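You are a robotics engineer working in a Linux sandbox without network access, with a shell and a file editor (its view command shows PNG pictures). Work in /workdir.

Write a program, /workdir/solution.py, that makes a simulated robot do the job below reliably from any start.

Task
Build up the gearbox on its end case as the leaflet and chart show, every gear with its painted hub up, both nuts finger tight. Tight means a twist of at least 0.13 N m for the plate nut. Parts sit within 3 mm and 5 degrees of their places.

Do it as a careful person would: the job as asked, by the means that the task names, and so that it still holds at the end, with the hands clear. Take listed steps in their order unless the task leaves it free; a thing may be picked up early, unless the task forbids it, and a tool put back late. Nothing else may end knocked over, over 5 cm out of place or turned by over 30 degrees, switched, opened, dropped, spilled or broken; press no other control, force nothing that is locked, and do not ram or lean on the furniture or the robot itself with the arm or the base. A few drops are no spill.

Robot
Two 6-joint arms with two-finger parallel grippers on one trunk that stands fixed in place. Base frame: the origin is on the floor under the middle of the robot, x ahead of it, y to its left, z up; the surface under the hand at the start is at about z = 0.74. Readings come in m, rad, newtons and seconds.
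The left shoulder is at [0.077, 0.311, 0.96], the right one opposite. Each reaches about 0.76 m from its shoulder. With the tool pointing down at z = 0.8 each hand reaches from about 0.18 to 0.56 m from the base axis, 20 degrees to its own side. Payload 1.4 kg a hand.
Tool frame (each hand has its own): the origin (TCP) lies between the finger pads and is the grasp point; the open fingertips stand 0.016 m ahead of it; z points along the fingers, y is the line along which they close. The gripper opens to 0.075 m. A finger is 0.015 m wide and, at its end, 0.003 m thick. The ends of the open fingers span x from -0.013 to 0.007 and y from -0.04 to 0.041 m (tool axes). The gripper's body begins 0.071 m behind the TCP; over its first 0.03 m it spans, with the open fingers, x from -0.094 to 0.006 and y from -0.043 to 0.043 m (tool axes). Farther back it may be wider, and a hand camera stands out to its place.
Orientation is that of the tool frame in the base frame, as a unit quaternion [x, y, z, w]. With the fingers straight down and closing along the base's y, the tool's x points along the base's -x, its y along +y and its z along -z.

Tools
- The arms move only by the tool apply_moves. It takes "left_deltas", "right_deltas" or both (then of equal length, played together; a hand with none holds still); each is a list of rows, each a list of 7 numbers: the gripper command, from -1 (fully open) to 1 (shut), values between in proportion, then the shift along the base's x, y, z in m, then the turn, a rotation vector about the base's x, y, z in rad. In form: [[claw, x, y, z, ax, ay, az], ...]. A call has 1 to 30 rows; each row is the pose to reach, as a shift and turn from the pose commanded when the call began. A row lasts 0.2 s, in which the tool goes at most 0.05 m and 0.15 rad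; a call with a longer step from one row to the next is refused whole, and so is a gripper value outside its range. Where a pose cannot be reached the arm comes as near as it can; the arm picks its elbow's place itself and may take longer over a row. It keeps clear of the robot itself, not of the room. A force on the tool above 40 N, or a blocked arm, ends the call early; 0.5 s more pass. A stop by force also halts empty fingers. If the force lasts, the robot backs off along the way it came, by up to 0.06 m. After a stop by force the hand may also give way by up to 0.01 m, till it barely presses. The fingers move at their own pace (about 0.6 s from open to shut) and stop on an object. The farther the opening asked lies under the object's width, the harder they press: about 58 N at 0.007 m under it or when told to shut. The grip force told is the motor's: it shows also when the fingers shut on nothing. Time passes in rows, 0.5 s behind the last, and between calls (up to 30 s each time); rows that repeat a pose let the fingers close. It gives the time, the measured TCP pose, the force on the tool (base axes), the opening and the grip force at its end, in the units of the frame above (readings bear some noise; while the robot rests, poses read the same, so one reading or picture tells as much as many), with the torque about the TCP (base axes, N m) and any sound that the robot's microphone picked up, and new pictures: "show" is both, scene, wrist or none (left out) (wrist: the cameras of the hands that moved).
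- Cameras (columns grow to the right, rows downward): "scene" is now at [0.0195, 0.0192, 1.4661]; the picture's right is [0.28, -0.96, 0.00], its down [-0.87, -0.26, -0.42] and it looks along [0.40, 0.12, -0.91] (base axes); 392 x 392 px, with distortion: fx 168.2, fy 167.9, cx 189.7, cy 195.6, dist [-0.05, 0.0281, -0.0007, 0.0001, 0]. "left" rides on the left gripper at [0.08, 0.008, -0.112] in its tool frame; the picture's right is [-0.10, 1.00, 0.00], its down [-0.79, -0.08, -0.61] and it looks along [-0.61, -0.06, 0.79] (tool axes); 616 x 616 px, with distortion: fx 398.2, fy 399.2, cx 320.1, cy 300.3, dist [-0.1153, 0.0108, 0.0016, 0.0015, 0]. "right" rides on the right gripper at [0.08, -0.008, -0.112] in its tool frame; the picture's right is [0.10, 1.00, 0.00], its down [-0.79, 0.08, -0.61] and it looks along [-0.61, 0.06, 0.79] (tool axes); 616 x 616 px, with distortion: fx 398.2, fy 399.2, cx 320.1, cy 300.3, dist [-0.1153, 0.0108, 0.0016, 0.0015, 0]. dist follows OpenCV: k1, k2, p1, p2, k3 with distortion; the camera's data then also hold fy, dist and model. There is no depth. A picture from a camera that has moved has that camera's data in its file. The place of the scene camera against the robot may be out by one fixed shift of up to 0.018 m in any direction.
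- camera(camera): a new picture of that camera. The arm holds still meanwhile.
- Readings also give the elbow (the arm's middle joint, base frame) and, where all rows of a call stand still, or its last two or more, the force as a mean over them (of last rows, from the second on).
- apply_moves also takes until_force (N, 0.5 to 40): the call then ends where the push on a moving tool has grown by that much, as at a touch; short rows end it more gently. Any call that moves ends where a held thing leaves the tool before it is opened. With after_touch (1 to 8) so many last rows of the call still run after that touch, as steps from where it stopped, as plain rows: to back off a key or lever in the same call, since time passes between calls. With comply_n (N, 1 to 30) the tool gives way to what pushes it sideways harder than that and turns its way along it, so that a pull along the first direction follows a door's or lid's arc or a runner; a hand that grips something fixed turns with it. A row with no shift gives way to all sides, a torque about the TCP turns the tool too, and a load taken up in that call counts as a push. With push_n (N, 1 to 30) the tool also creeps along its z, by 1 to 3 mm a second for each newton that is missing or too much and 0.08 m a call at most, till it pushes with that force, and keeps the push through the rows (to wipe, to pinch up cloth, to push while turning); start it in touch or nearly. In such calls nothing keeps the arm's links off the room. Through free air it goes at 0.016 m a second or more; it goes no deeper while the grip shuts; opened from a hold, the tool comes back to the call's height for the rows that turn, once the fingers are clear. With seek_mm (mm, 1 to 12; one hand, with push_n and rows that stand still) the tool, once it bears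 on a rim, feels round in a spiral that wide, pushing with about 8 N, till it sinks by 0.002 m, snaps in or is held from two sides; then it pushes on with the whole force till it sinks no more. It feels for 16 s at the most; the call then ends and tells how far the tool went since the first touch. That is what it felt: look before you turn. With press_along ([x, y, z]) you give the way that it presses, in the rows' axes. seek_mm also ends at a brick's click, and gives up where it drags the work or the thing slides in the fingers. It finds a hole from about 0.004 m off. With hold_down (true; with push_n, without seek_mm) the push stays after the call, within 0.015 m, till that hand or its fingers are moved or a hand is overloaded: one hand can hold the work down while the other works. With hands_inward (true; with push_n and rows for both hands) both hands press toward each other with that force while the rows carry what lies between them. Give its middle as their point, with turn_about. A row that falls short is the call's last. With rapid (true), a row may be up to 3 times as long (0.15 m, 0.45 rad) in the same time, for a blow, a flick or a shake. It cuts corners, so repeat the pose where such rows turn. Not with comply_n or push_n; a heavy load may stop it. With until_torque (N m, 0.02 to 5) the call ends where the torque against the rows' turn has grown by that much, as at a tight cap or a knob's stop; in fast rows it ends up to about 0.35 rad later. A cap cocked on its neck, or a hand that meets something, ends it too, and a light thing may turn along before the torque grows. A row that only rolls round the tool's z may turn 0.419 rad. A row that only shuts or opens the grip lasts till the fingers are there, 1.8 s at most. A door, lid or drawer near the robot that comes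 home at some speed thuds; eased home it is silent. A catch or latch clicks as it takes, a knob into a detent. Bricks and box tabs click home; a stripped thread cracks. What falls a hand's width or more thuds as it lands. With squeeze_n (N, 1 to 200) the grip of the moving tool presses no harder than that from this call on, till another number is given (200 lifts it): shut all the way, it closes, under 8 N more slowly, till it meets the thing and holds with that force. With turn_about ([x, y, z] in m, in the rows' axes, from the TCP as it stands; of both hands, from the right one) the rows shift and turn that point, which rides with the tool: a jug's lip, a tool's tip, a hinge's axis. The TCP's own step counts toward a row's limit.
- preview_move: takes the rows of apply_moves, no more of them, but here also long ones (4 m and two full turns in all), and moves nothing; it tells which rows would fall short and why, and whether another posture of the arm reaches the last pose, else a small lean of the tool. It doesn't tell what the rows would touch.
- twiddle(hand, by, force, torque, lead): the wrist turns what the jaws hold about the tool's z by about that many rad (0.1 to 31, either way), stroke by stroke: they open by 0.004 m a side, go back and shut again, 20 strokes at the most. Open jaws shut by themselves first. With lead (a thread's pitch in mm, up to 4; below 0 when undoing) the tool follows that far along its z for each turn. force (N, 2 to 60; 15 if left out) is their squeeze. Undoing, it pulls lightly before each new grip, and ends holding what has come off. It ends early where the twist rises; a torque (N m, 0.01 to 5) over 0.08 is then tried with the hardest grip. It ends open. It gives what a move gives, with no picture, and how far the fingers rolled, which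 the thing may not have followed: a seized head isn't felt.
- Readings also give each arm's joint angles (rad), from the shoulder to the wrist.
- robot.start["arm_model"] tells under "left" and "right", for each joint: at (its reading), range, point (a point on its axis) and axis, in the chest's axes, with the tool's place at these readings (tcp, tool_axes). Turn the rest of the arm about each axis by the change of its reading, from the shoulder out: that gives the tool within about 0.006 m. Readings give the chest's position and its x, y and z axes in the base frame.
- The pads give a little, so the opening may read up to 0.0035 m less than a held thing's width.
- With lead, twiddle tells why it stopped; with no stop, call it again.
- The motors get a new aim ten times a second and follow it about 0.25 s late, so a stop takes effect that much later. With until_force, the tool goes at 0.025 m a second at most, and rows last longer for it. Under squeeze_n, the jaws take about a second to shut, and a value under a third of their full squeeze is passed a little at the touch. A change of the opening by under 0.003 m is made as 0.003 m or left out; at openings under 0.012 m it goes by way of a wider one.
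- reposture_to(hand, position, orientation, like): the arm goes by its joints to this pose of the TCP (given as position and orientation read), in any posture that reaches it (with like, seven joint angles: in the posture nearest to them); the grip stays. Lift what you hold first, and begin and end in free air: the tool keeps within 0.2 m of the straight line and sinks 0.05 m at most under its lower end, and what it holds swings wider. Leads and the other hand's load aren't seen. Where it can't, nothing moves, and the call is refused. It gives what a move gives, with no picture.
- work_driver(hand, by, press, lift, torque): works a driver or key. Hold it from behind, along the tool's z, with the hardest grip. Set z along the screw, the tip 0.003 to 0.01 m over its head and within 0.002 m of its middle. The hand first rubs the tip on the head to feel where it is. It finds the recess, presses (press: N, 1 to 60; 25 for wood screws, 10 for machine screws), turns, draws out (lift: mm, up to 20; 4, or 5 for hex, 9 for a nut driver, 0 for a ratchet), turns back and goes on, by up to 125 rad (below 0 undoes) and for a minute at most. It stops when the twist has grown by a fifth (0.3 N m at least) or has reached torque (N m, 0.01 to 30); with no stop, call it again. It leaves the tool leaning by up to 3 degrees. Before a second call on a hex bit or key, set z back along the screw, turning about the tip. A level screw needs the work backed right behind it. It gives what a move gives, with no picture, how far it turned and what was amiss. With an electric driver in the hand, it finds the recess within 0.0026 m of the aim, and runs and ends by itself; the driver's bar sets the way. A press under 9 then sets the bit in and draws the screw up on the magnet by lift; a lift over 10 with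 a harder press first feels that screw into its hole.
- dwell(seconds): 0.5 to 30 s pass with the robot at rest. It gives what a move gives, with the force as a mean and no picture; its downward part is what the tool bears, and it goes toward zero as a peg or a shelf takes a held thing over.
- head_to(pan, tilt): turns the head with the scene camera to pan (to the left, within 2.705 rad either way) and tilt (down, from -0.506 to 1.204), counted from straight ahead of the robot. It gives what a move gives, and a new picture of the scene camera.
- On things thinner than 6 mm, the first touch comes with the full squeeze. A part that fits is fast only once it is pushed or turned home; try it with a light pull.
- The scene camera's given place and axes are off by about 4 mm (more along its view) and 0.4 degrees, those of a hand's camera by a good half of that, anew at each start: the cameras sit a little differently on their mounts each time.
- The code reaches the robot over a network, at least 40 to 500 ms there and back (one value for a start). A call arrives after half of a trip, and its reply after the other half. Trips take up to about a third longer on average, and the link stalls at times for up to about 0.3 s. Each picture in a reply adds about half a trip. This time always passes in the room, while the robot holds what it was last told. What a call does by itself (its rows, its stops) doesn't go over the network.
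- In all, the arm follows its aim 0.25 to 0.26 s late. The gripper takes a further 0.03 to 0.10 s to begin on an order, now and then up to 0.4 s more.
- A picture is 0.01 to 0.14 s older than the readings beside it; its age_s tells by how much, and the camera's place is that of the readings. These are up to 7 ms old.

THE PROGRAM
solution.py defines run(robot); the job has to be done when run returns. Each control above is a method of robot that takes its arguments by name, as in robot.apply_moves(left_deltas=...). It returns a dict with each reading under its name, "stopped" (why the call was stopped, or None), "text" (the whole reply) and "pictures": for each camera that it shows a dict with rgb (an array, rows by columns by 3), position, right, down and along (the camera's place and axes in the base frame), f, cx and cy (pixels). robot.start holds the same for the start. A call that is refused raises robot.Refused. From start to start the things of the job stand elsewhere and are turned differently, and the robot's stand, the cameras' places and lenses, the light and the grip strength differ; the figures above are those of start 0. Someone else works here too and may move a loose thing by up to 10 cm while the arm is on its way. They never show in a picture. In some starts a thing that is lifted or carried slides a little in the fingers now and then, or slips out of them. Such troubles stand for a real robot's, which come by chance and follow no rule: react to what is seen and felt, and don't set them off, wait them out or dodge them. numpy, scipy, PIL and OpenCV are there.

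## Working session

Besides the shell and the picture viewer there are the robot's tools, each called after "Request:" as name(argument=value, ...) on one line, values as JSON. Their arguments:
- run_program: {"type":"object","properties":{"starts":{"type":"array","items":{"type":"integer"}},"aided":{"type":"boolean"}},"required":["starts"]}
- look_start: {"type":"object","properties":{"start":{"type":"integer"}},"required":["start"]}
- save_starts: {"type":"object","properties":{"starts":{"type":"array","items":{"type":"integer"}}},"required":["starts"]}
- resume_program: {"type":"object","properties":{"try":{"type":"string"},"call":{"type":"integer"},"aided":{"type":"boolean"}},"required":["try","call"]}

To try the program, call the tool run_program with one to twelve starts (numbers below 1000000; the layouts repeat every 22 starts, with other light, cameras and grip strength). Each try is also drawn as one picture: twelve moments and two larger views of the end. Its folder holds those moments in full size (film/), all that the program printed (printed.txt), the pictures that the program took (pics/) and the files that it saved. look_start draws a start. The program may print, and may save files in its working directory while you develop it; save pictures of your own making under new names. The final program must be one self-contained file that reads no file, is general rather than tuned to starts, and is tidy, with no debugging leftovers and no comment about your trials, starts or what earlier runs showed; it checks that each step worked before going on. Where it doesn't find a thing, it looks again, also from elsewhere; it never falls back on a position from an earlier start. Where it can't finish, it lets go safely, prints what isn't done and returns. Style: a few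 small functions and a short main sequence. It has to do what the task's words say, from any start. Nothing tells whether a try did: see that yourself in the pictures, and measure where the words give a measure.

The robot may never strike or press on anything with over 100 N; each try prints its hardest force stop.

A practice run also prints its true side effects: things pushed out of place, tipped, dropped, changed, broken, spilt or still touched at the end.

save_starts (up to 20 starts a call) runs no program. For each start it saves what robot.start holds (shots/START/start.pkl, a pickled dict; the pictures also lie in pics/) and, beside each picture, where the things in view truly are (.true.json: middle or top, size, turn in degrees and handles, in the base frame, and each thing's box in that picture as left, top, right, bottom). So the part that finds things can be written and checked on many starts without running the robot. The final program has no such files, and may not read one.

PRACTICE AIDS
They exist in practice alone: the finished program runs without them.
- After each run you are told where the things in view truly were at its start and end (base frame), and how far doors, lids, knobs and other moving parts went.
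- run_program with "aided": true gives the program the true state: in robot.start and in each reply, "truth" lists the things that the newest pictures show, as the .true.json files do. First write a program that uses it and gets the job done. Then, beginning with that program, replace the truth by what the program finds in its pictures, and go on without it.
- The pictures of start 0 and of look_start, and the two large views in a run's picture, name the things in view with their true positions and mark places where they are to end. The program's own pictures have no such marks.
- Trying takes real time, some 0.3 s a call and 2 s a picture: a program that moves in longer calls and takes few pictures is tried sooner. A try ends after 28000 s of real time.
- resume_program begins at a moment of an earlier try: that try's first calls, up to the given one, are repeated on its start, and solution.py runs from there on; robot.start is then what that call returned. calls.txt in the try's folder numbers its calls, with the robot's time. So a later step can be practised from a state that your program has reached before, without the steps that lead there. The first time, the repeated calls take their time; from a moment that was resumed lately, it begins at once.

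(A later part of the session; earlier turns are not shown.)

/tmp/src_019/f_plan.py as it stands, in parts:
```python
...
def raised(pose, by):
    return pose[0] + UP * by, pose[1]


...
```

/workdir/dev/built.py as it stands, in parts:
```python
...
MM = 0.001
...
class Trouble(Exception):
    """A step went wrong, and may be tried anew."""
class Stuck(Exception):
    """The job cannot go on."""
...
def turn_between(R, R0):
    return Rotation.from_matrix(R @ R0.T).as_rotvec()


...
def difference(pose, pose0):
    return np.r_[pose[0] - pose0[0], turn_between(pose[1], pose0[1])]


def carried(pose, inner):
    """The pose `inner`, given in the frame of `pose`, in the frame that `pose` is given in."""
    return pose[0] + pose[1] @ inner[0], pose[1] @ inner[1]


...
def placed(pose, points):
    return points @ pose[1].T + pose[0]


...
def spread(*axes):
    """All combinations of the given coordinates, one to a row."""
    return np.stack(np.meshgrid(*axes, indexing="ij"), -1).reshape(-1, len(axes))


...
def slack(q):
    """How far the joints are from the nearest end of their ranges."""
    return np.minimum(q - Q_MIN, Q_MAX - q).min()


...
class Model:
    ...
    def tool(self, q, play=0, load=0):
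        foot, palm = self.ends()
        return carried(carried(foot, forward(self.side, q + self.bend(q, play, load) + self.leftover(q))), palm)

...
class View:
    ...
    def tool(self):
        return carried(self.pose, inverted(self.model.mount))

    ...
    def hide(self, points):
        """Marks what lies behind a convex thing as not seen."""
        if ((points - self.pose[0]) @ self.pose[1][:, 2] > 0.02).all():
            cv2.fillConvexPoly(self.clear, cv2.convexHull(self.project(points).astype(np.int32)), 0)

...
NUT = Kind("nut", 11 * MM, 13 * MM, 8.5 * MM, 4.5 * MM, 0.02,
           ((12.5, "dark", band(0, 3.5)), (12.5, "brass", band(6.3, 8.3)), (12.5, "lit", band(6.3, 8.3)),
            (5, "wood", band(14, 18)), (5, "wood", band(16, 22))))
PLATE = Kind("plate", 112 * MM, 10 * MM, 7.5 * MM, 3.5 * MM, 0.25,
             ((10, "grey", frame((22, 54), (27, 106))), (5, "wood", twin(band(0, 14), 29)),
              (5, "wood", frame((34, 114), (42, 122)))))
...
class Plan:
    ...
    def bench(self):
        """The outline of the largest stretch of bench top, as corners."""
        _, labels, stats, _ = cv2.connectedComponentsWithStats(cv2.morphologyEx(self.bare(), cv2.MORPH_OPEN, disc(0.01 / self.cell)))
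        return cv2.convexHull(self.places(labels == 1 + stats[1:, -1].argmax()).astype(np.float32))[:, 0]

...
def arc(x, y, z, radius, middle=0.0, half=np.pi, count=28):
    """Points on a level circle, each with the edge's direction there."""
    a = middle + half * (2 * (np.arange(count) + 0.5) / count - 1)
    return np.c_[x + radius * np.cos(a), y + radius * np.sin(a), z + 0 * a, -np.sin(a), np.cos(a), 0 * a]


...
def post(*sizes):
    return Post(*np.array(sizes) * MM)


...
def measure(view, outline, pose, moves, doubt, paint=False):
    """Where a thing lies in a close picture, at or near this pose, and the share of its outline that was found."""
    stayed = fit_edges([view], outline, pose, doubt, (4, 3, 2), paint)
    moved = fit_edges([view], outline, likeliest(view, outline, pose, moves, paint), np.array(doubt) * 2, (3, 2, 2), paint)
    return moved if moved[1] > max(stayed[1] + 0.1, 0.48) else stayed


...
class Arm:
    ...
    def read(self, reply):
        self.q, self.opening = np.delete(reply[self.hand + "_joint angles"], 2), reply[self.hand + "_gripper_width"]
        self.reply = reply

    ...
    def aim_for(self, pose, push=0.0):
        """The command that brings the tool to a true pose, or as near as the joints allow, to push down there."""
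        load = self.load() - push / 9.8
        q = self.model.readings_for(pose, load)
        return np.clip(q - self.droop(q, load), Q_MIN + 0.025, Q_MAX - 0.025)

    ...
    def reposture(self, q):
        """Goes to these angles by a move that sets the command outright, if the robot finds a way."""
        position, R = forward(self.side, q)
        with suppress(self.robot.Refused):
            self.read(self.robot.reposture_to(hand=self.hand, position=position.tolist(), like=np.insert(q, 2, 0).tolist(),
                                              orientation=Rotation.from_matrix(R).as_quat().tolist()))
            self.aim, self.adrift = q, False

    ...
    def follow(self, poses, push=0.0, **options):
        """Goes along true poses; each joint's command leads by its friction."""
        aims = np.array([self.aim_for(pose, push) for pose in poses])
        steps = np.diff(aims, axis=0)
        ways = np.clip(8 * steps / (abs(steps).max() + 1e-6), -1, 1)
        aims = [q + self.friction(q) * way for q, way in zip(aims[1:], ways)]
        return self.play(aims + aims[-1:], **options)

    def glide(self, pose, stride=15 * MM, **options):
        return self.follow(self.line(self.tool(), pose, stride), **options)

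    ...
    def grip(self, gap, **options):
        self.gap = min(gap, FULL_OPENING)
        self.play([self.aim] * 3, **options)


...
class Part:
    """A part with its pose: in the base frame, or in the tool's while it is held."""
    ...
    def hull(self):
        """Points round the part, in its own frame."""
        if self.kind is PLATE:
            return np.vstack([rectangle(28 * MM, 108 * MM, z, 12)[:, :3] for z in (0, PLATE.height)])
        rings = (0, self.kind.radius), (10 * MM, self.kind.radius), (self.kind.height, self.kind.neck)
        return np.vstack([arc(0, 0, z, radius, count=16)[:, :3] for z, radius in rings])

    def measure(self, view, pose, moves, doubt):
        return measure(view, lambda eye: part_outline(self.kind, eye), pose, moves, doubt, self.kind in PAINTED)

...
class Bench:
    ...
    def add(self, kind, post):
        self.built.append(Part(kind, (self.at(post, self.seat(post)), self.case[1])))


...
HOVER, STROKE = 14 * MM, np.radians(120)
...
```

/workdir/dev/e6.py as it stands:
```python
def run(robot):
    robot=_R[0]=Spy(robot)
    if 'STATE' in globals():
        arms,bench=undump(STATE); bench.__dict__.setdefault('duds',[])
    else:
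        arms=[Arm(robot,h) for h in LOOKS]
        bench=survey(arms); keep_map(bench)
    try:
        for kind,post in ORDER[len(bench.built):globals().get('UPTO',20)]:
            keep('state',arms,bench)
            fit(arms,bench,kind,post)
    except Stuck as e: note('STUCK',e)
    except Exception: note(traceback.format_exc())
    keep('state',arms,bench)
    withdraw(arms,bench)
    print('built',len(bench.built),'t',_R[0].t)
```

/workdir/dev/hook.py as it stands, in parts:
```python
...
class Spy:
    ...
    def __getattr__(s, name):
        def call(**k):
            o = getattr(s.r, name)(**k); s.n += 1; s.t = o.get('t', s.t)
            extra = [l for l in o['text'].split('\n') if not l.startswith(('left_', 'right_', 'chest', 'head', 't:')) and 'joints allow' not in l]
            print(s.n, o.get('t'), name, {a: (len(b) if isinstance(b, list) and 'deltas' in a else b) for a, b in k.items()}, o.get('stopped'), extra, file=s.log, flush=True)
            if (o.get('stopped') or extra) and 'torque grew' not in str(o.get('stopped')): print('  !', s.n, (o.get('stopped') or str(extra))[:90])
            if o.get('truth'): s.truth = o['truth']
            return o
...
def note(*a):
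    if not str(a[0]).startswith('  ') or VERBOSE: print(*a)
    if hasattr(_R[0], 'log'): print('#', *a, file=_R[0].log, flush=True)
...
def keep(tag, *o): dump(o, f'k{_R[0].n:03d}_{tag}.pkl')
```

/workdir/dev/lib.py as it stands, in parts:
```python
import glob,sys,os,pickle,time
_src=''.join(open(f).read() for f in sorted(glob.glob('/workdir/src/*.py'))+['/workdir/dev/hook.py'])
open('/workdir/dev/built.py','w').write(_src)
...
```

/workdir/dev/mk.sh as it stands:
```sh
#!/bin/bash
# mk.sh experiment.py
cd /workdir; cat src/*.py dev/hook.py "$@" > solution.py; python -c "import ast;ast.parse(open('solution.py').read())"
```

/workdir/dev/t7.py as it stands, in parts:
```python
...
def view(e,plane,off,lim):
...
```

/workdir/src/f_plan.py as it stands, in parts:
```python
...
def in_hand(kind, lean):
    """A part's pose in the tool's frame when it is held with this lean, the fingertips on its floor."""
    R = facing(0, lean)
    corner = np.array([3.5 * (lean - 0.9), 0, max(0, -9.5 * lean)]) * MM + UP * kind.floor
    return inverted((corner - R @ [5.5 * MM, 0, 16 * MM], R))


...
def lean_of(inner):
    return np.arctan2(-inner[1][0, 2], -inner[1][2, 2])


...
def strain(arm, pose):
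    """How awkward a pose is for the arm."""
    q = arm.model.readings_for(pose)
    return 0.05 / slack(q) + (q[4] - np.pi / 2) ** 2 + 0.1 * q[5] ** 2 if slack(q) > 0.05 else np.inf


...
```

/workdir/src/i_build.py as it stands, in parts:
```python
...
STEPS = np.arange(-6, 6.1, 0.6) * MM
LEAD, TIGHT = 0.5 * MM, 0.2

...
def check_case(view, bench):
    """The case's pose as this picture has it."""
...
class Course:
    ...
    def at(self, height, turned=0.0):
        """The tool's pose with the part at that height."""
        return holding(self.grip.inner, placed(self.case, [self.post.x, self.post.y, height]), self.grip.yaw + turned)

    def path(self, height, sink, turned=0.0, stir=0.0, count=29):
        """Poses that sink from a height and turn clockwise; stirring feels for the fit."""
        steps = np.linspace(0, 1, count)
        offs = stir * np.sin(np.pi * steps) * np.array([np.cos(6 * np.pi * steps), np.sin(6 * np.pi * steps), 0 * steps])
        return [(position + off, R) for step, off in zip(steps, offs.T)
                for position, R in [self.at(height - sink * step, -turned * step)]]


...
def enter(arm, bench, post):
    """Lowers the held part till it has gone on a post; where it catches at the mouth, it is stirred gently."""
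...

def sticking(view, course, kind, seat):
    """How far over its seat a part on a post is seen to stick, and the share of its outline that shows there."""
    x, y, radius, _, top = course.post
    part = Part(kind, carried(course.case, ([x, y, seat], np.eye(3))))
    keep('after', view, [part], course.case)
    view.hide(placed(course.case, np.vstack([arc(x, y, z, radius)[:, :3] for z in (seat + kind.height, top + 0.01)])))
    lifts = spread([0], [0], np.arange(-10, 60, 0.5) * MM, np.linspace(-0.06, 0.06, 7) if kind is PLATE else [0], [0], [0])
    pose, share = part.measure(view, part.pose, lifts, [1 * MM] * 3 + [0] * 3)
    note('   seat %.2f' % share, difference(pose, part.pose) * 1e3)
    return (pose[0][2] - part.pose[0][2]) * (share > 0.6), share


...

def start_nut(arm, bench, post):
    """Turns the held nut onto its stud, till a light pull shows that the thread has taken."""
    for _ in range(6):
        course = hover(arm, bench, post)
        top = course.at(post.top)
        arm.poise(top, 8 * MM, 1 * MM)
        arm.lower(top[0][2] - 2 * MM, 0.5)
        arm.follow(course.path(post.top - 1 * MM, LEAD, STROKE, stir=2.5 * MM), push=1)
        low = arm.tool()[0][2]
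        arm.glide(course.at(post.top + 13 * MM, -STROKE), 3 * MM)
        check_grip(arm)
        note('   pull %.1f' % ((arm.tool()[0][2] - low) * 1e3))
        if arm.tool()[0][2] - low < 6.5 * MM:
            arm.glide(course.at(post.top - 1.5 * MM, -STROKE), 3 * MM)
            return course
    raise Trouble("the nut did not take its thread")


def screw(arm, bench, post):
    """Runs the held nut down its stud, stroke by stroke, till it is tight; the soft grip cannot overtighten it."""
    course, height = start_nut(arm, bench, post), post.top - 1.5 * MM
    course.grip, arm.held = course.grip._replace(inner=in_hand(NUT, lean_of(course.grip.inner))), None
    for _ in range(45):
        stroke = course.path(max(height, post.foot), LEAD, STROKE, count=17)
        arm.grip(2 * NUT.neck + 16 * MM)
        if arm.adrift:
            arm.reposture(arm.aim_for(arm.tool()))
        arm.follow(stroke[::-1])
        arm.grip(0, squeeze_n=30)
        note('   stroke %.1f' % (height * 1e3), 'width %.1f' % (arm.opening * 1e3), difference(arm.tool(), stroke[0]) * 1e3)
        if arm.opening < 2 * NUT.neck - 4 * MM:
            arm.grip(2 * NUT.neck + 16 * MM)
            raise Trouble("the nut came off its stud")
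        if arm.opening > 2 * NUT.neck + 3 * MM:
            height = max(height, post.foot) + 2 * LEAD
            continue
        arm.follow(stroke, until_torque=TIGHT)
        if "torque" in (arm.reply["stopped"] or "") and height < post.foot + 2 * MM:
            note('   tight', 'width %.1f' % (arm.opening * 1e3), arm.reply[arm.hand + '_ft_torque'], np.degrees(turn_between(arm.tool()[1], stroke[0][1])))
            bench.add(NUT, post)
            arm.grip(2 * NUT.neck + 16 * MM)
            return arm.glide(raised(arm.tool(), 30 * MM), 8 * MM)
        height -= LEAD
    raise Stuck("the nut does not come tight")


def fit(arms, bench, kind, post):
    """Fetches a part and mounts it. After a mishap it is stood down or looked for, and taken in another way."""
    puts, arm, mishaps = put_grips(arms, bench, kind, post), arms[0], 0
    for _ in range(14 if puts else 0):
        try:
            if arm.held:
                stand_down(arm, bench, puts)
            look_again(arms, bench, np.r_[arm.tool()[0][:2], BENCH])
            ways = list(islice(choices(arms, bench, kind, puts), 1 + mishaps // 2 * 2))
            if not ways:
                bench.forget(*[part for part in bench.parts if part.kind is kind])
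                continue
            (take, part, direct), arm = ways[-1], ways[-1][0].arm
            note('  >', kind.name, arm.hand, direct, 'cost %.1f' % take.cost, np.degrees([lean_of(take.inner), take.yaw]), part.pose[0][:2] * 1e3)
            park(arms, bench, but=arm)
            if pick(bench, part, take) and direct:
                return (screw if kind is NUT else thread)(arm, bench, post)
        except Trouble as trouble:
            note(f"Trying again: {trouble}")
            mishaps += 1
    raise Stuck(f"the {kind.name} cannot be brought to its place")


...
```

```bash
cd /workdir && cp -r src src_035 && python - <<'EOF'
import re
p='src/i_build.py'; s=open(p).read()
a=s.index('def sticking('); b=s.index('def start_nut(')
s=s[:a]+'''def sticking(view, case, kind, post, seat):
    """How far over its seat a part on a post is seen to stick, and the share of its outline that shows there."""
    part = Part(kind, carried(case, ([post.x, post.y, seat], np.eye(3))))
    keep('after', view, [part], case)
    view.hide(placed(case, np.vstack([arc(post.x, post.y, z, post.radius)[:, :3] for z in (seat + kind.height, post.top + 0.01)])))
    lifts = spread([0], [0], np.arange(-10, 60, 0.5) * MM, np.linspace(-0.08, 0.08, 17) if kind is PLATE else [0], [0], [0])
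    pose, share = part.measure(view, part.pose, lifts, [1 * MM] * 3 + [0] * 3)
    note('   seat %.2f' % share, difference(pose, part.pose) * 1e3)
    return (placed(pose, part.hull()) - placed(part.pose, part.hull()))[:, 2].max(), share


def thread(arm, bench, post):
    """Puts the held part on its shaft, takes it as far down as the hand can follow, and lets it slide home."""
    kind, seat, course = arm.held.kind, bench.seat(post), enter(arm, bench, post)
    for push in (0.5, 2.5, 5.5):
        arm.glide(course.at(seat + course.grip.fall), 6 * MM, push=push)
        note('   low', difference(arm.tool(), course.at(seat + course.grip.fall)) * 1e3, arm.reply[arm.hand + '_force'])
        if push > 1:
            arm.glide(arm.tool())
        arm.held = None
        arm.grip(2 * kind.neck + 10 * MM, look=True)
        high, share = sticking(arm.view, course.case, kind, post, seat)
        if high < 4 * MM or share < 0.6:
            bench.add(kind, post)
            return arm.glide(course.at(post.top + HOVER), 18 * MM)
        arm.glide(course.at(seat + max(high, course.grip.fall) + 3 * MM), 6 * MM)
        arm.grip(0)
    raise Stuck(f"the {kind.name} does not go down to its seat")


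def press(arm, pose, push):
    """Comes down on a spot with the shut fingertips, presses, eases off and rises."""
    arm.glide(raised(pose, 28 * MM))
    for share in (0, 0.4, 1, 0.4):
        arm.glide(pose, 4 * MM, push=push * share)
        note('   press', difference(arm.tool(), pose) * 1e3, arm.reply[arm.hand + '_force'])
    arm.glide(raised(pose, 28 * MM), 8 * MM)


def cap(arm, bench, post):
    """Lays the held plate over studs and bearings, and presses both its ends home."""
    part, course = arm.held, enter(arm, bench, post)
    arm.glide(course.at(post.foot + 5 * MM), 3 * MM, push=2)
    arm.glide(arm.tool())
    arm.held = None
    arm.grip(2 * PLATE.neck + 6 * MM, look=True)
    if sticking(arm.view, course.case, PLATE, post, post.foot)[1] < 0.3:
        arm.grip(0)
        arm.held = part
        raise Trouble("the plate lies askew")
    arm.glide(course.at(post.top + HOVER), 9 * MM, look=True)
    sticking(arm.view, check_case(arm.view, bench), PLATE, post, post.foot)
    arm.grip(0)
    for push in (4, 8, 12):
        for y in (68 * MM, -68 * MM):
            press(arm, replace(course, post=post._replace(y=y)).at(post.foot + 4 * MM), push)
        arm.glide(course.at(post.top + HOVER), look=True)
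        if sticking(arm.view, check_case(arm.view, bench), PLATE, post, post.foot)[0] < 3 * MM:
            return bench.add(PLATE, post)
    raise Stuck("the plate does not go down to its seat")


'''+s[b:]
a=s.index('def screw('); b=s.index('def fit(')
s=s[:a]+'''def stands_fast(arm, stroke):
    """Turns the nut step by step; True once it is so tight that it prises the softly shut jaws apart."""
    least = arm.opening
    for step in zip(stroke, stroke[1:]):
        arm.follow(step)
        note('    step %.1f' % (arm.opening * 1e3), arm.reply[arm.hand + '_ft_torque'][2], '%.1f' % np.degrees(turn_between(arm.tool()[1], step[1][1])[2]))
        least = min(least, arm.opening)
        if arm.opening > least + 0.6 * MM:
            return True
    return False


def screw(arm, bench, post):
    """Runs the held nut down its stud, stroke by stroke, till it is tight; the soft grip cannot overtighten it."""
    course, height, wary = start_nut(arm, bench, post), post.top - 1.5 * MM, False
    course.grip, arm.held = course.grip._replace(inner=in_hand(NUT, lean_of(course.grip.inner))), None
    for _ in range(45):
        stroke = course.path(max(height, post.foot), LEAD, STROKE, count=17)
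        arm.grip(2 * NUT.neck + 16 * MM)
        if arm.adrift:
            arm.reposture(arm.aim_for(arm.tool()))
        arm.follow(stroke[::-1])
        arm.grip(0, squeeze_n=30)
        note('   stroke %.1f' % (height * 1e3), 'width %.1f' % (arm.opening * 1e3), difference(arm.tool(), stroke[0]) * 1e3)
        if arm.opening < 2 * NUT.neck - 4 * MM:
            arm.grip(2 * NUT.neck + 16 * MM)
            raise Trouble("the nut came off its stud")
        if arm.opening > 2 * NUT.neck + 3 * MM:
            height = max(height, post.foot) + 3 * LEAD
        elif not wary:
            arm.follow(stroke, until_torque=SNUG)
        elif stands_fast(arm, stroke):
            note('   tight', 'width %.1f' % (arm.opening * 1e3), arm.reply[arm.hand + '_ft_torque'], np.degrees(turn_between(arm.tool()[1], stroke[0][1])))
            bench.add(NUT, post)
            arm.grip(2 * NUT.neck + 16 * MM)
            return arm.glide(raised(arm.tool(), 30 * MM), 8 * MM)
        height -= LEAD
        wary = height < post.foot + 3 * LEAD or "torque" in (arm.reply["stopped"] or "")
    raise Stuck("the nut does not come tight")


'''+s[b:]
s=s.replace("LEAD, TIGHT = 0.5 * MM, 0.2","LEAD, SNUG = 0.5 * MM, 0.2")
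s=s.replace("return (screw if kind is NUT else thread)(arm, bench, post)","return {PLATE: cap, NUT: screw}.get(kind, thread)(arm, bench, post)")
open(p,'w').write(s)
p='src/f_plan.py'; s=open(p).read()
s=s.replace("""    return 0.05 / slack(q) + (q[4] - np.pi / 2) ** 2 + 0.1 * q[5] ** 2 if slack(q) > 0.05 else np.inf""",
"""    if slack(q) < 0.05:
        return np.inf
    return 0.05 / slack(q) + 3 * max(0, 1.1 - q[2]) ** 2 + (q[4] - np.pi / 2) ** 2 + 0.1 * q[5] ** 2""")
open(p,'w').write(s)
p='dev/hook.py'; s=open(p).read()
s=s.replace("and 'joints allow' not in l]","and 'joints allow' not in l and 'stops so far' not in l]")
open(p,'w').write(s)
EOF
grep -n "stops so far" runs/035_start24/log.txt | head -2 | cut -c1-600; cat dev/t23.py dev/par.sh; ls dev/st; nproc
```

```text
950:527 1452.3 apply_moves {'right_deltas': 18, 'show': 'none', 'until_torque': 0.2} stopped in row 18 (right hand): the force on the tool passed its limit at 44 N (the readings are from after the stop); the commanded pose is now the measured one ['stops so far: 1, the hardest at 44 N', 'stopped in row 18 (right hand): the force on the tool passed its limit at 44 N (the readings are from after the stop); the commanded pose is now the measured one']
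951:528 1454.2 apply_moves {'right_deltas': 3, 'show': 'none'} None ['stops so far: 1, the hardest at 44 N']
import sys; sys.path.insert(0,'/workdir/dev')
from lib import *
for r in sys.argv[1:]:
    arms,bench=undump(f'/workdir/dev/st/{r}.pkl'); bench.built=[]
    t=time.time(); out=[]
    for kind,post in ORDER:
        puts=put_grips(arms,bench,kind,post)
        way=next(choices(arms,bench,kind,puts),None)
        if way and puts:
            take,part,direct=way
            put=best_grip(take.arm,kind,take.inner,post_site(bench,kind,post)) if direct else puts[0]
            l=np.degrees(lean_of(take.inner))
            if take.cost>3.5 or kind is NUT or not direct or len(puts)<3: out.append('%s %s%.0f%s c%.1f put %s%.0f %.1f n%d'%(kind.name[:6],take.arm.hand[0],l,'' if direct else ' RELAY',take.cost,put.arm.hand[0],np.degrees(lean_of(put.inner)),put.cost,len(puts)))
        else:
            out.append('!!! %s %d'%(kind.name,len(puts))); part=[p for p in bench.parts if p.kind is kind][0]
        bench.parts.remove(part); bench.add(kind,post)
    print(r[-7:],'%.0fs'%(time.time()-t),' | '.join(out),flush=True)
#!/bin/bash
cd /workdir; python $1 0 1 2 3 4 5 6 7 8 9 > /tmp/a.txt 2>&1 & sleep 2; python $1 10 11 12 13 14 15 16 17 18 19 > /tmp/b.txt 2>&1; wait; cat /tmp/a.txt /tmp/b.txt
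0.pkl
1.pkl
10.pkl
11.pkl
12.pkl
13.pkl
14.pkl
15.pkl
16.pkl
17.pkl
18.pkl
19.pkl
2.pkl
3.pkl
4.pkl
5.pkl
6.pkl
7.pkl
8.pkl
9.pkl
2
```

```bash
cd /workdir && python - <<'EOF'
p='src/i_build.py'; s=open(p).read()
s=s.replace("""            bench.add(NUT, post)
            arm.grip(2 * NUT.neck + 16 * MM)
            return arm.glide(raised(arm.tool(), 30 * MM), 8 * MM)
""","""            arm.grip(2 * NUT.neck + 16 * MM)
            arm.glide(raised(arm.tool(), 30 * MM), 8 * MM)
            if height > post.foot + 4 * MM:
                raise Stuck("the nut jams on its stud")
            return bench.add(NUT, post)
""")
open(p,'w').write(s)
EOF
dev/mk.sh dev/e6.py && python -m pyflakes solution.py 2>/dev/null | head; python dev/t23.py 2 11 14 7
```

```text
2 22s sleeve l40 RELAY c1.2 put l25 0.3 n6 | nut r35 RELAY c0.2 put l25 1.1 n5 | nut r51 RELAY c1.2 put r35 1.4 n3
11 23s sleeve r25 RELAY c0.1 put l35 0.9 n4 | sleeve r48 RELAY c0.7 put l30 0.4 n5 | sleeve r51 RELAY c0.9 put l25 0.3 n5 | blue g l44 RELAY c0.8 put l25 0.2 n5 | nut r20 RELAY c0.1 put l25 1.1 n4 | nut r35 c2.5 put r35 2.1 n1
14 30s white  l44 RELAY c0.7 put l35 1.6 n4 | sleeve r44 RELAY c0.4 put l25 0.3 n5 | bearin r20 RELAY c0.1 put l25 0.2 n5 | plate r25 RELAY c0.1 put l25 1.0 n5 | nut r20 RELAY c0.1 put l20 1.0 n5 | nut r55 RELAY c4.9 put l35 1.7 n2
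7 33s red ge l48 RELAY c0.6 put l35 1.2 n5 | brass  r25 RELAY c0.1 put l25 1.1 n5 | brass  l48 RELAY c2.4 put l25 0.2 n5 | plate r51 RELAY c2.3 put l25 0.9 n5 | nut r25 RELAY c0.1 put l20 1.0 n5 | nut r30 RELAY c0.1 put l30 1.3 n4
```

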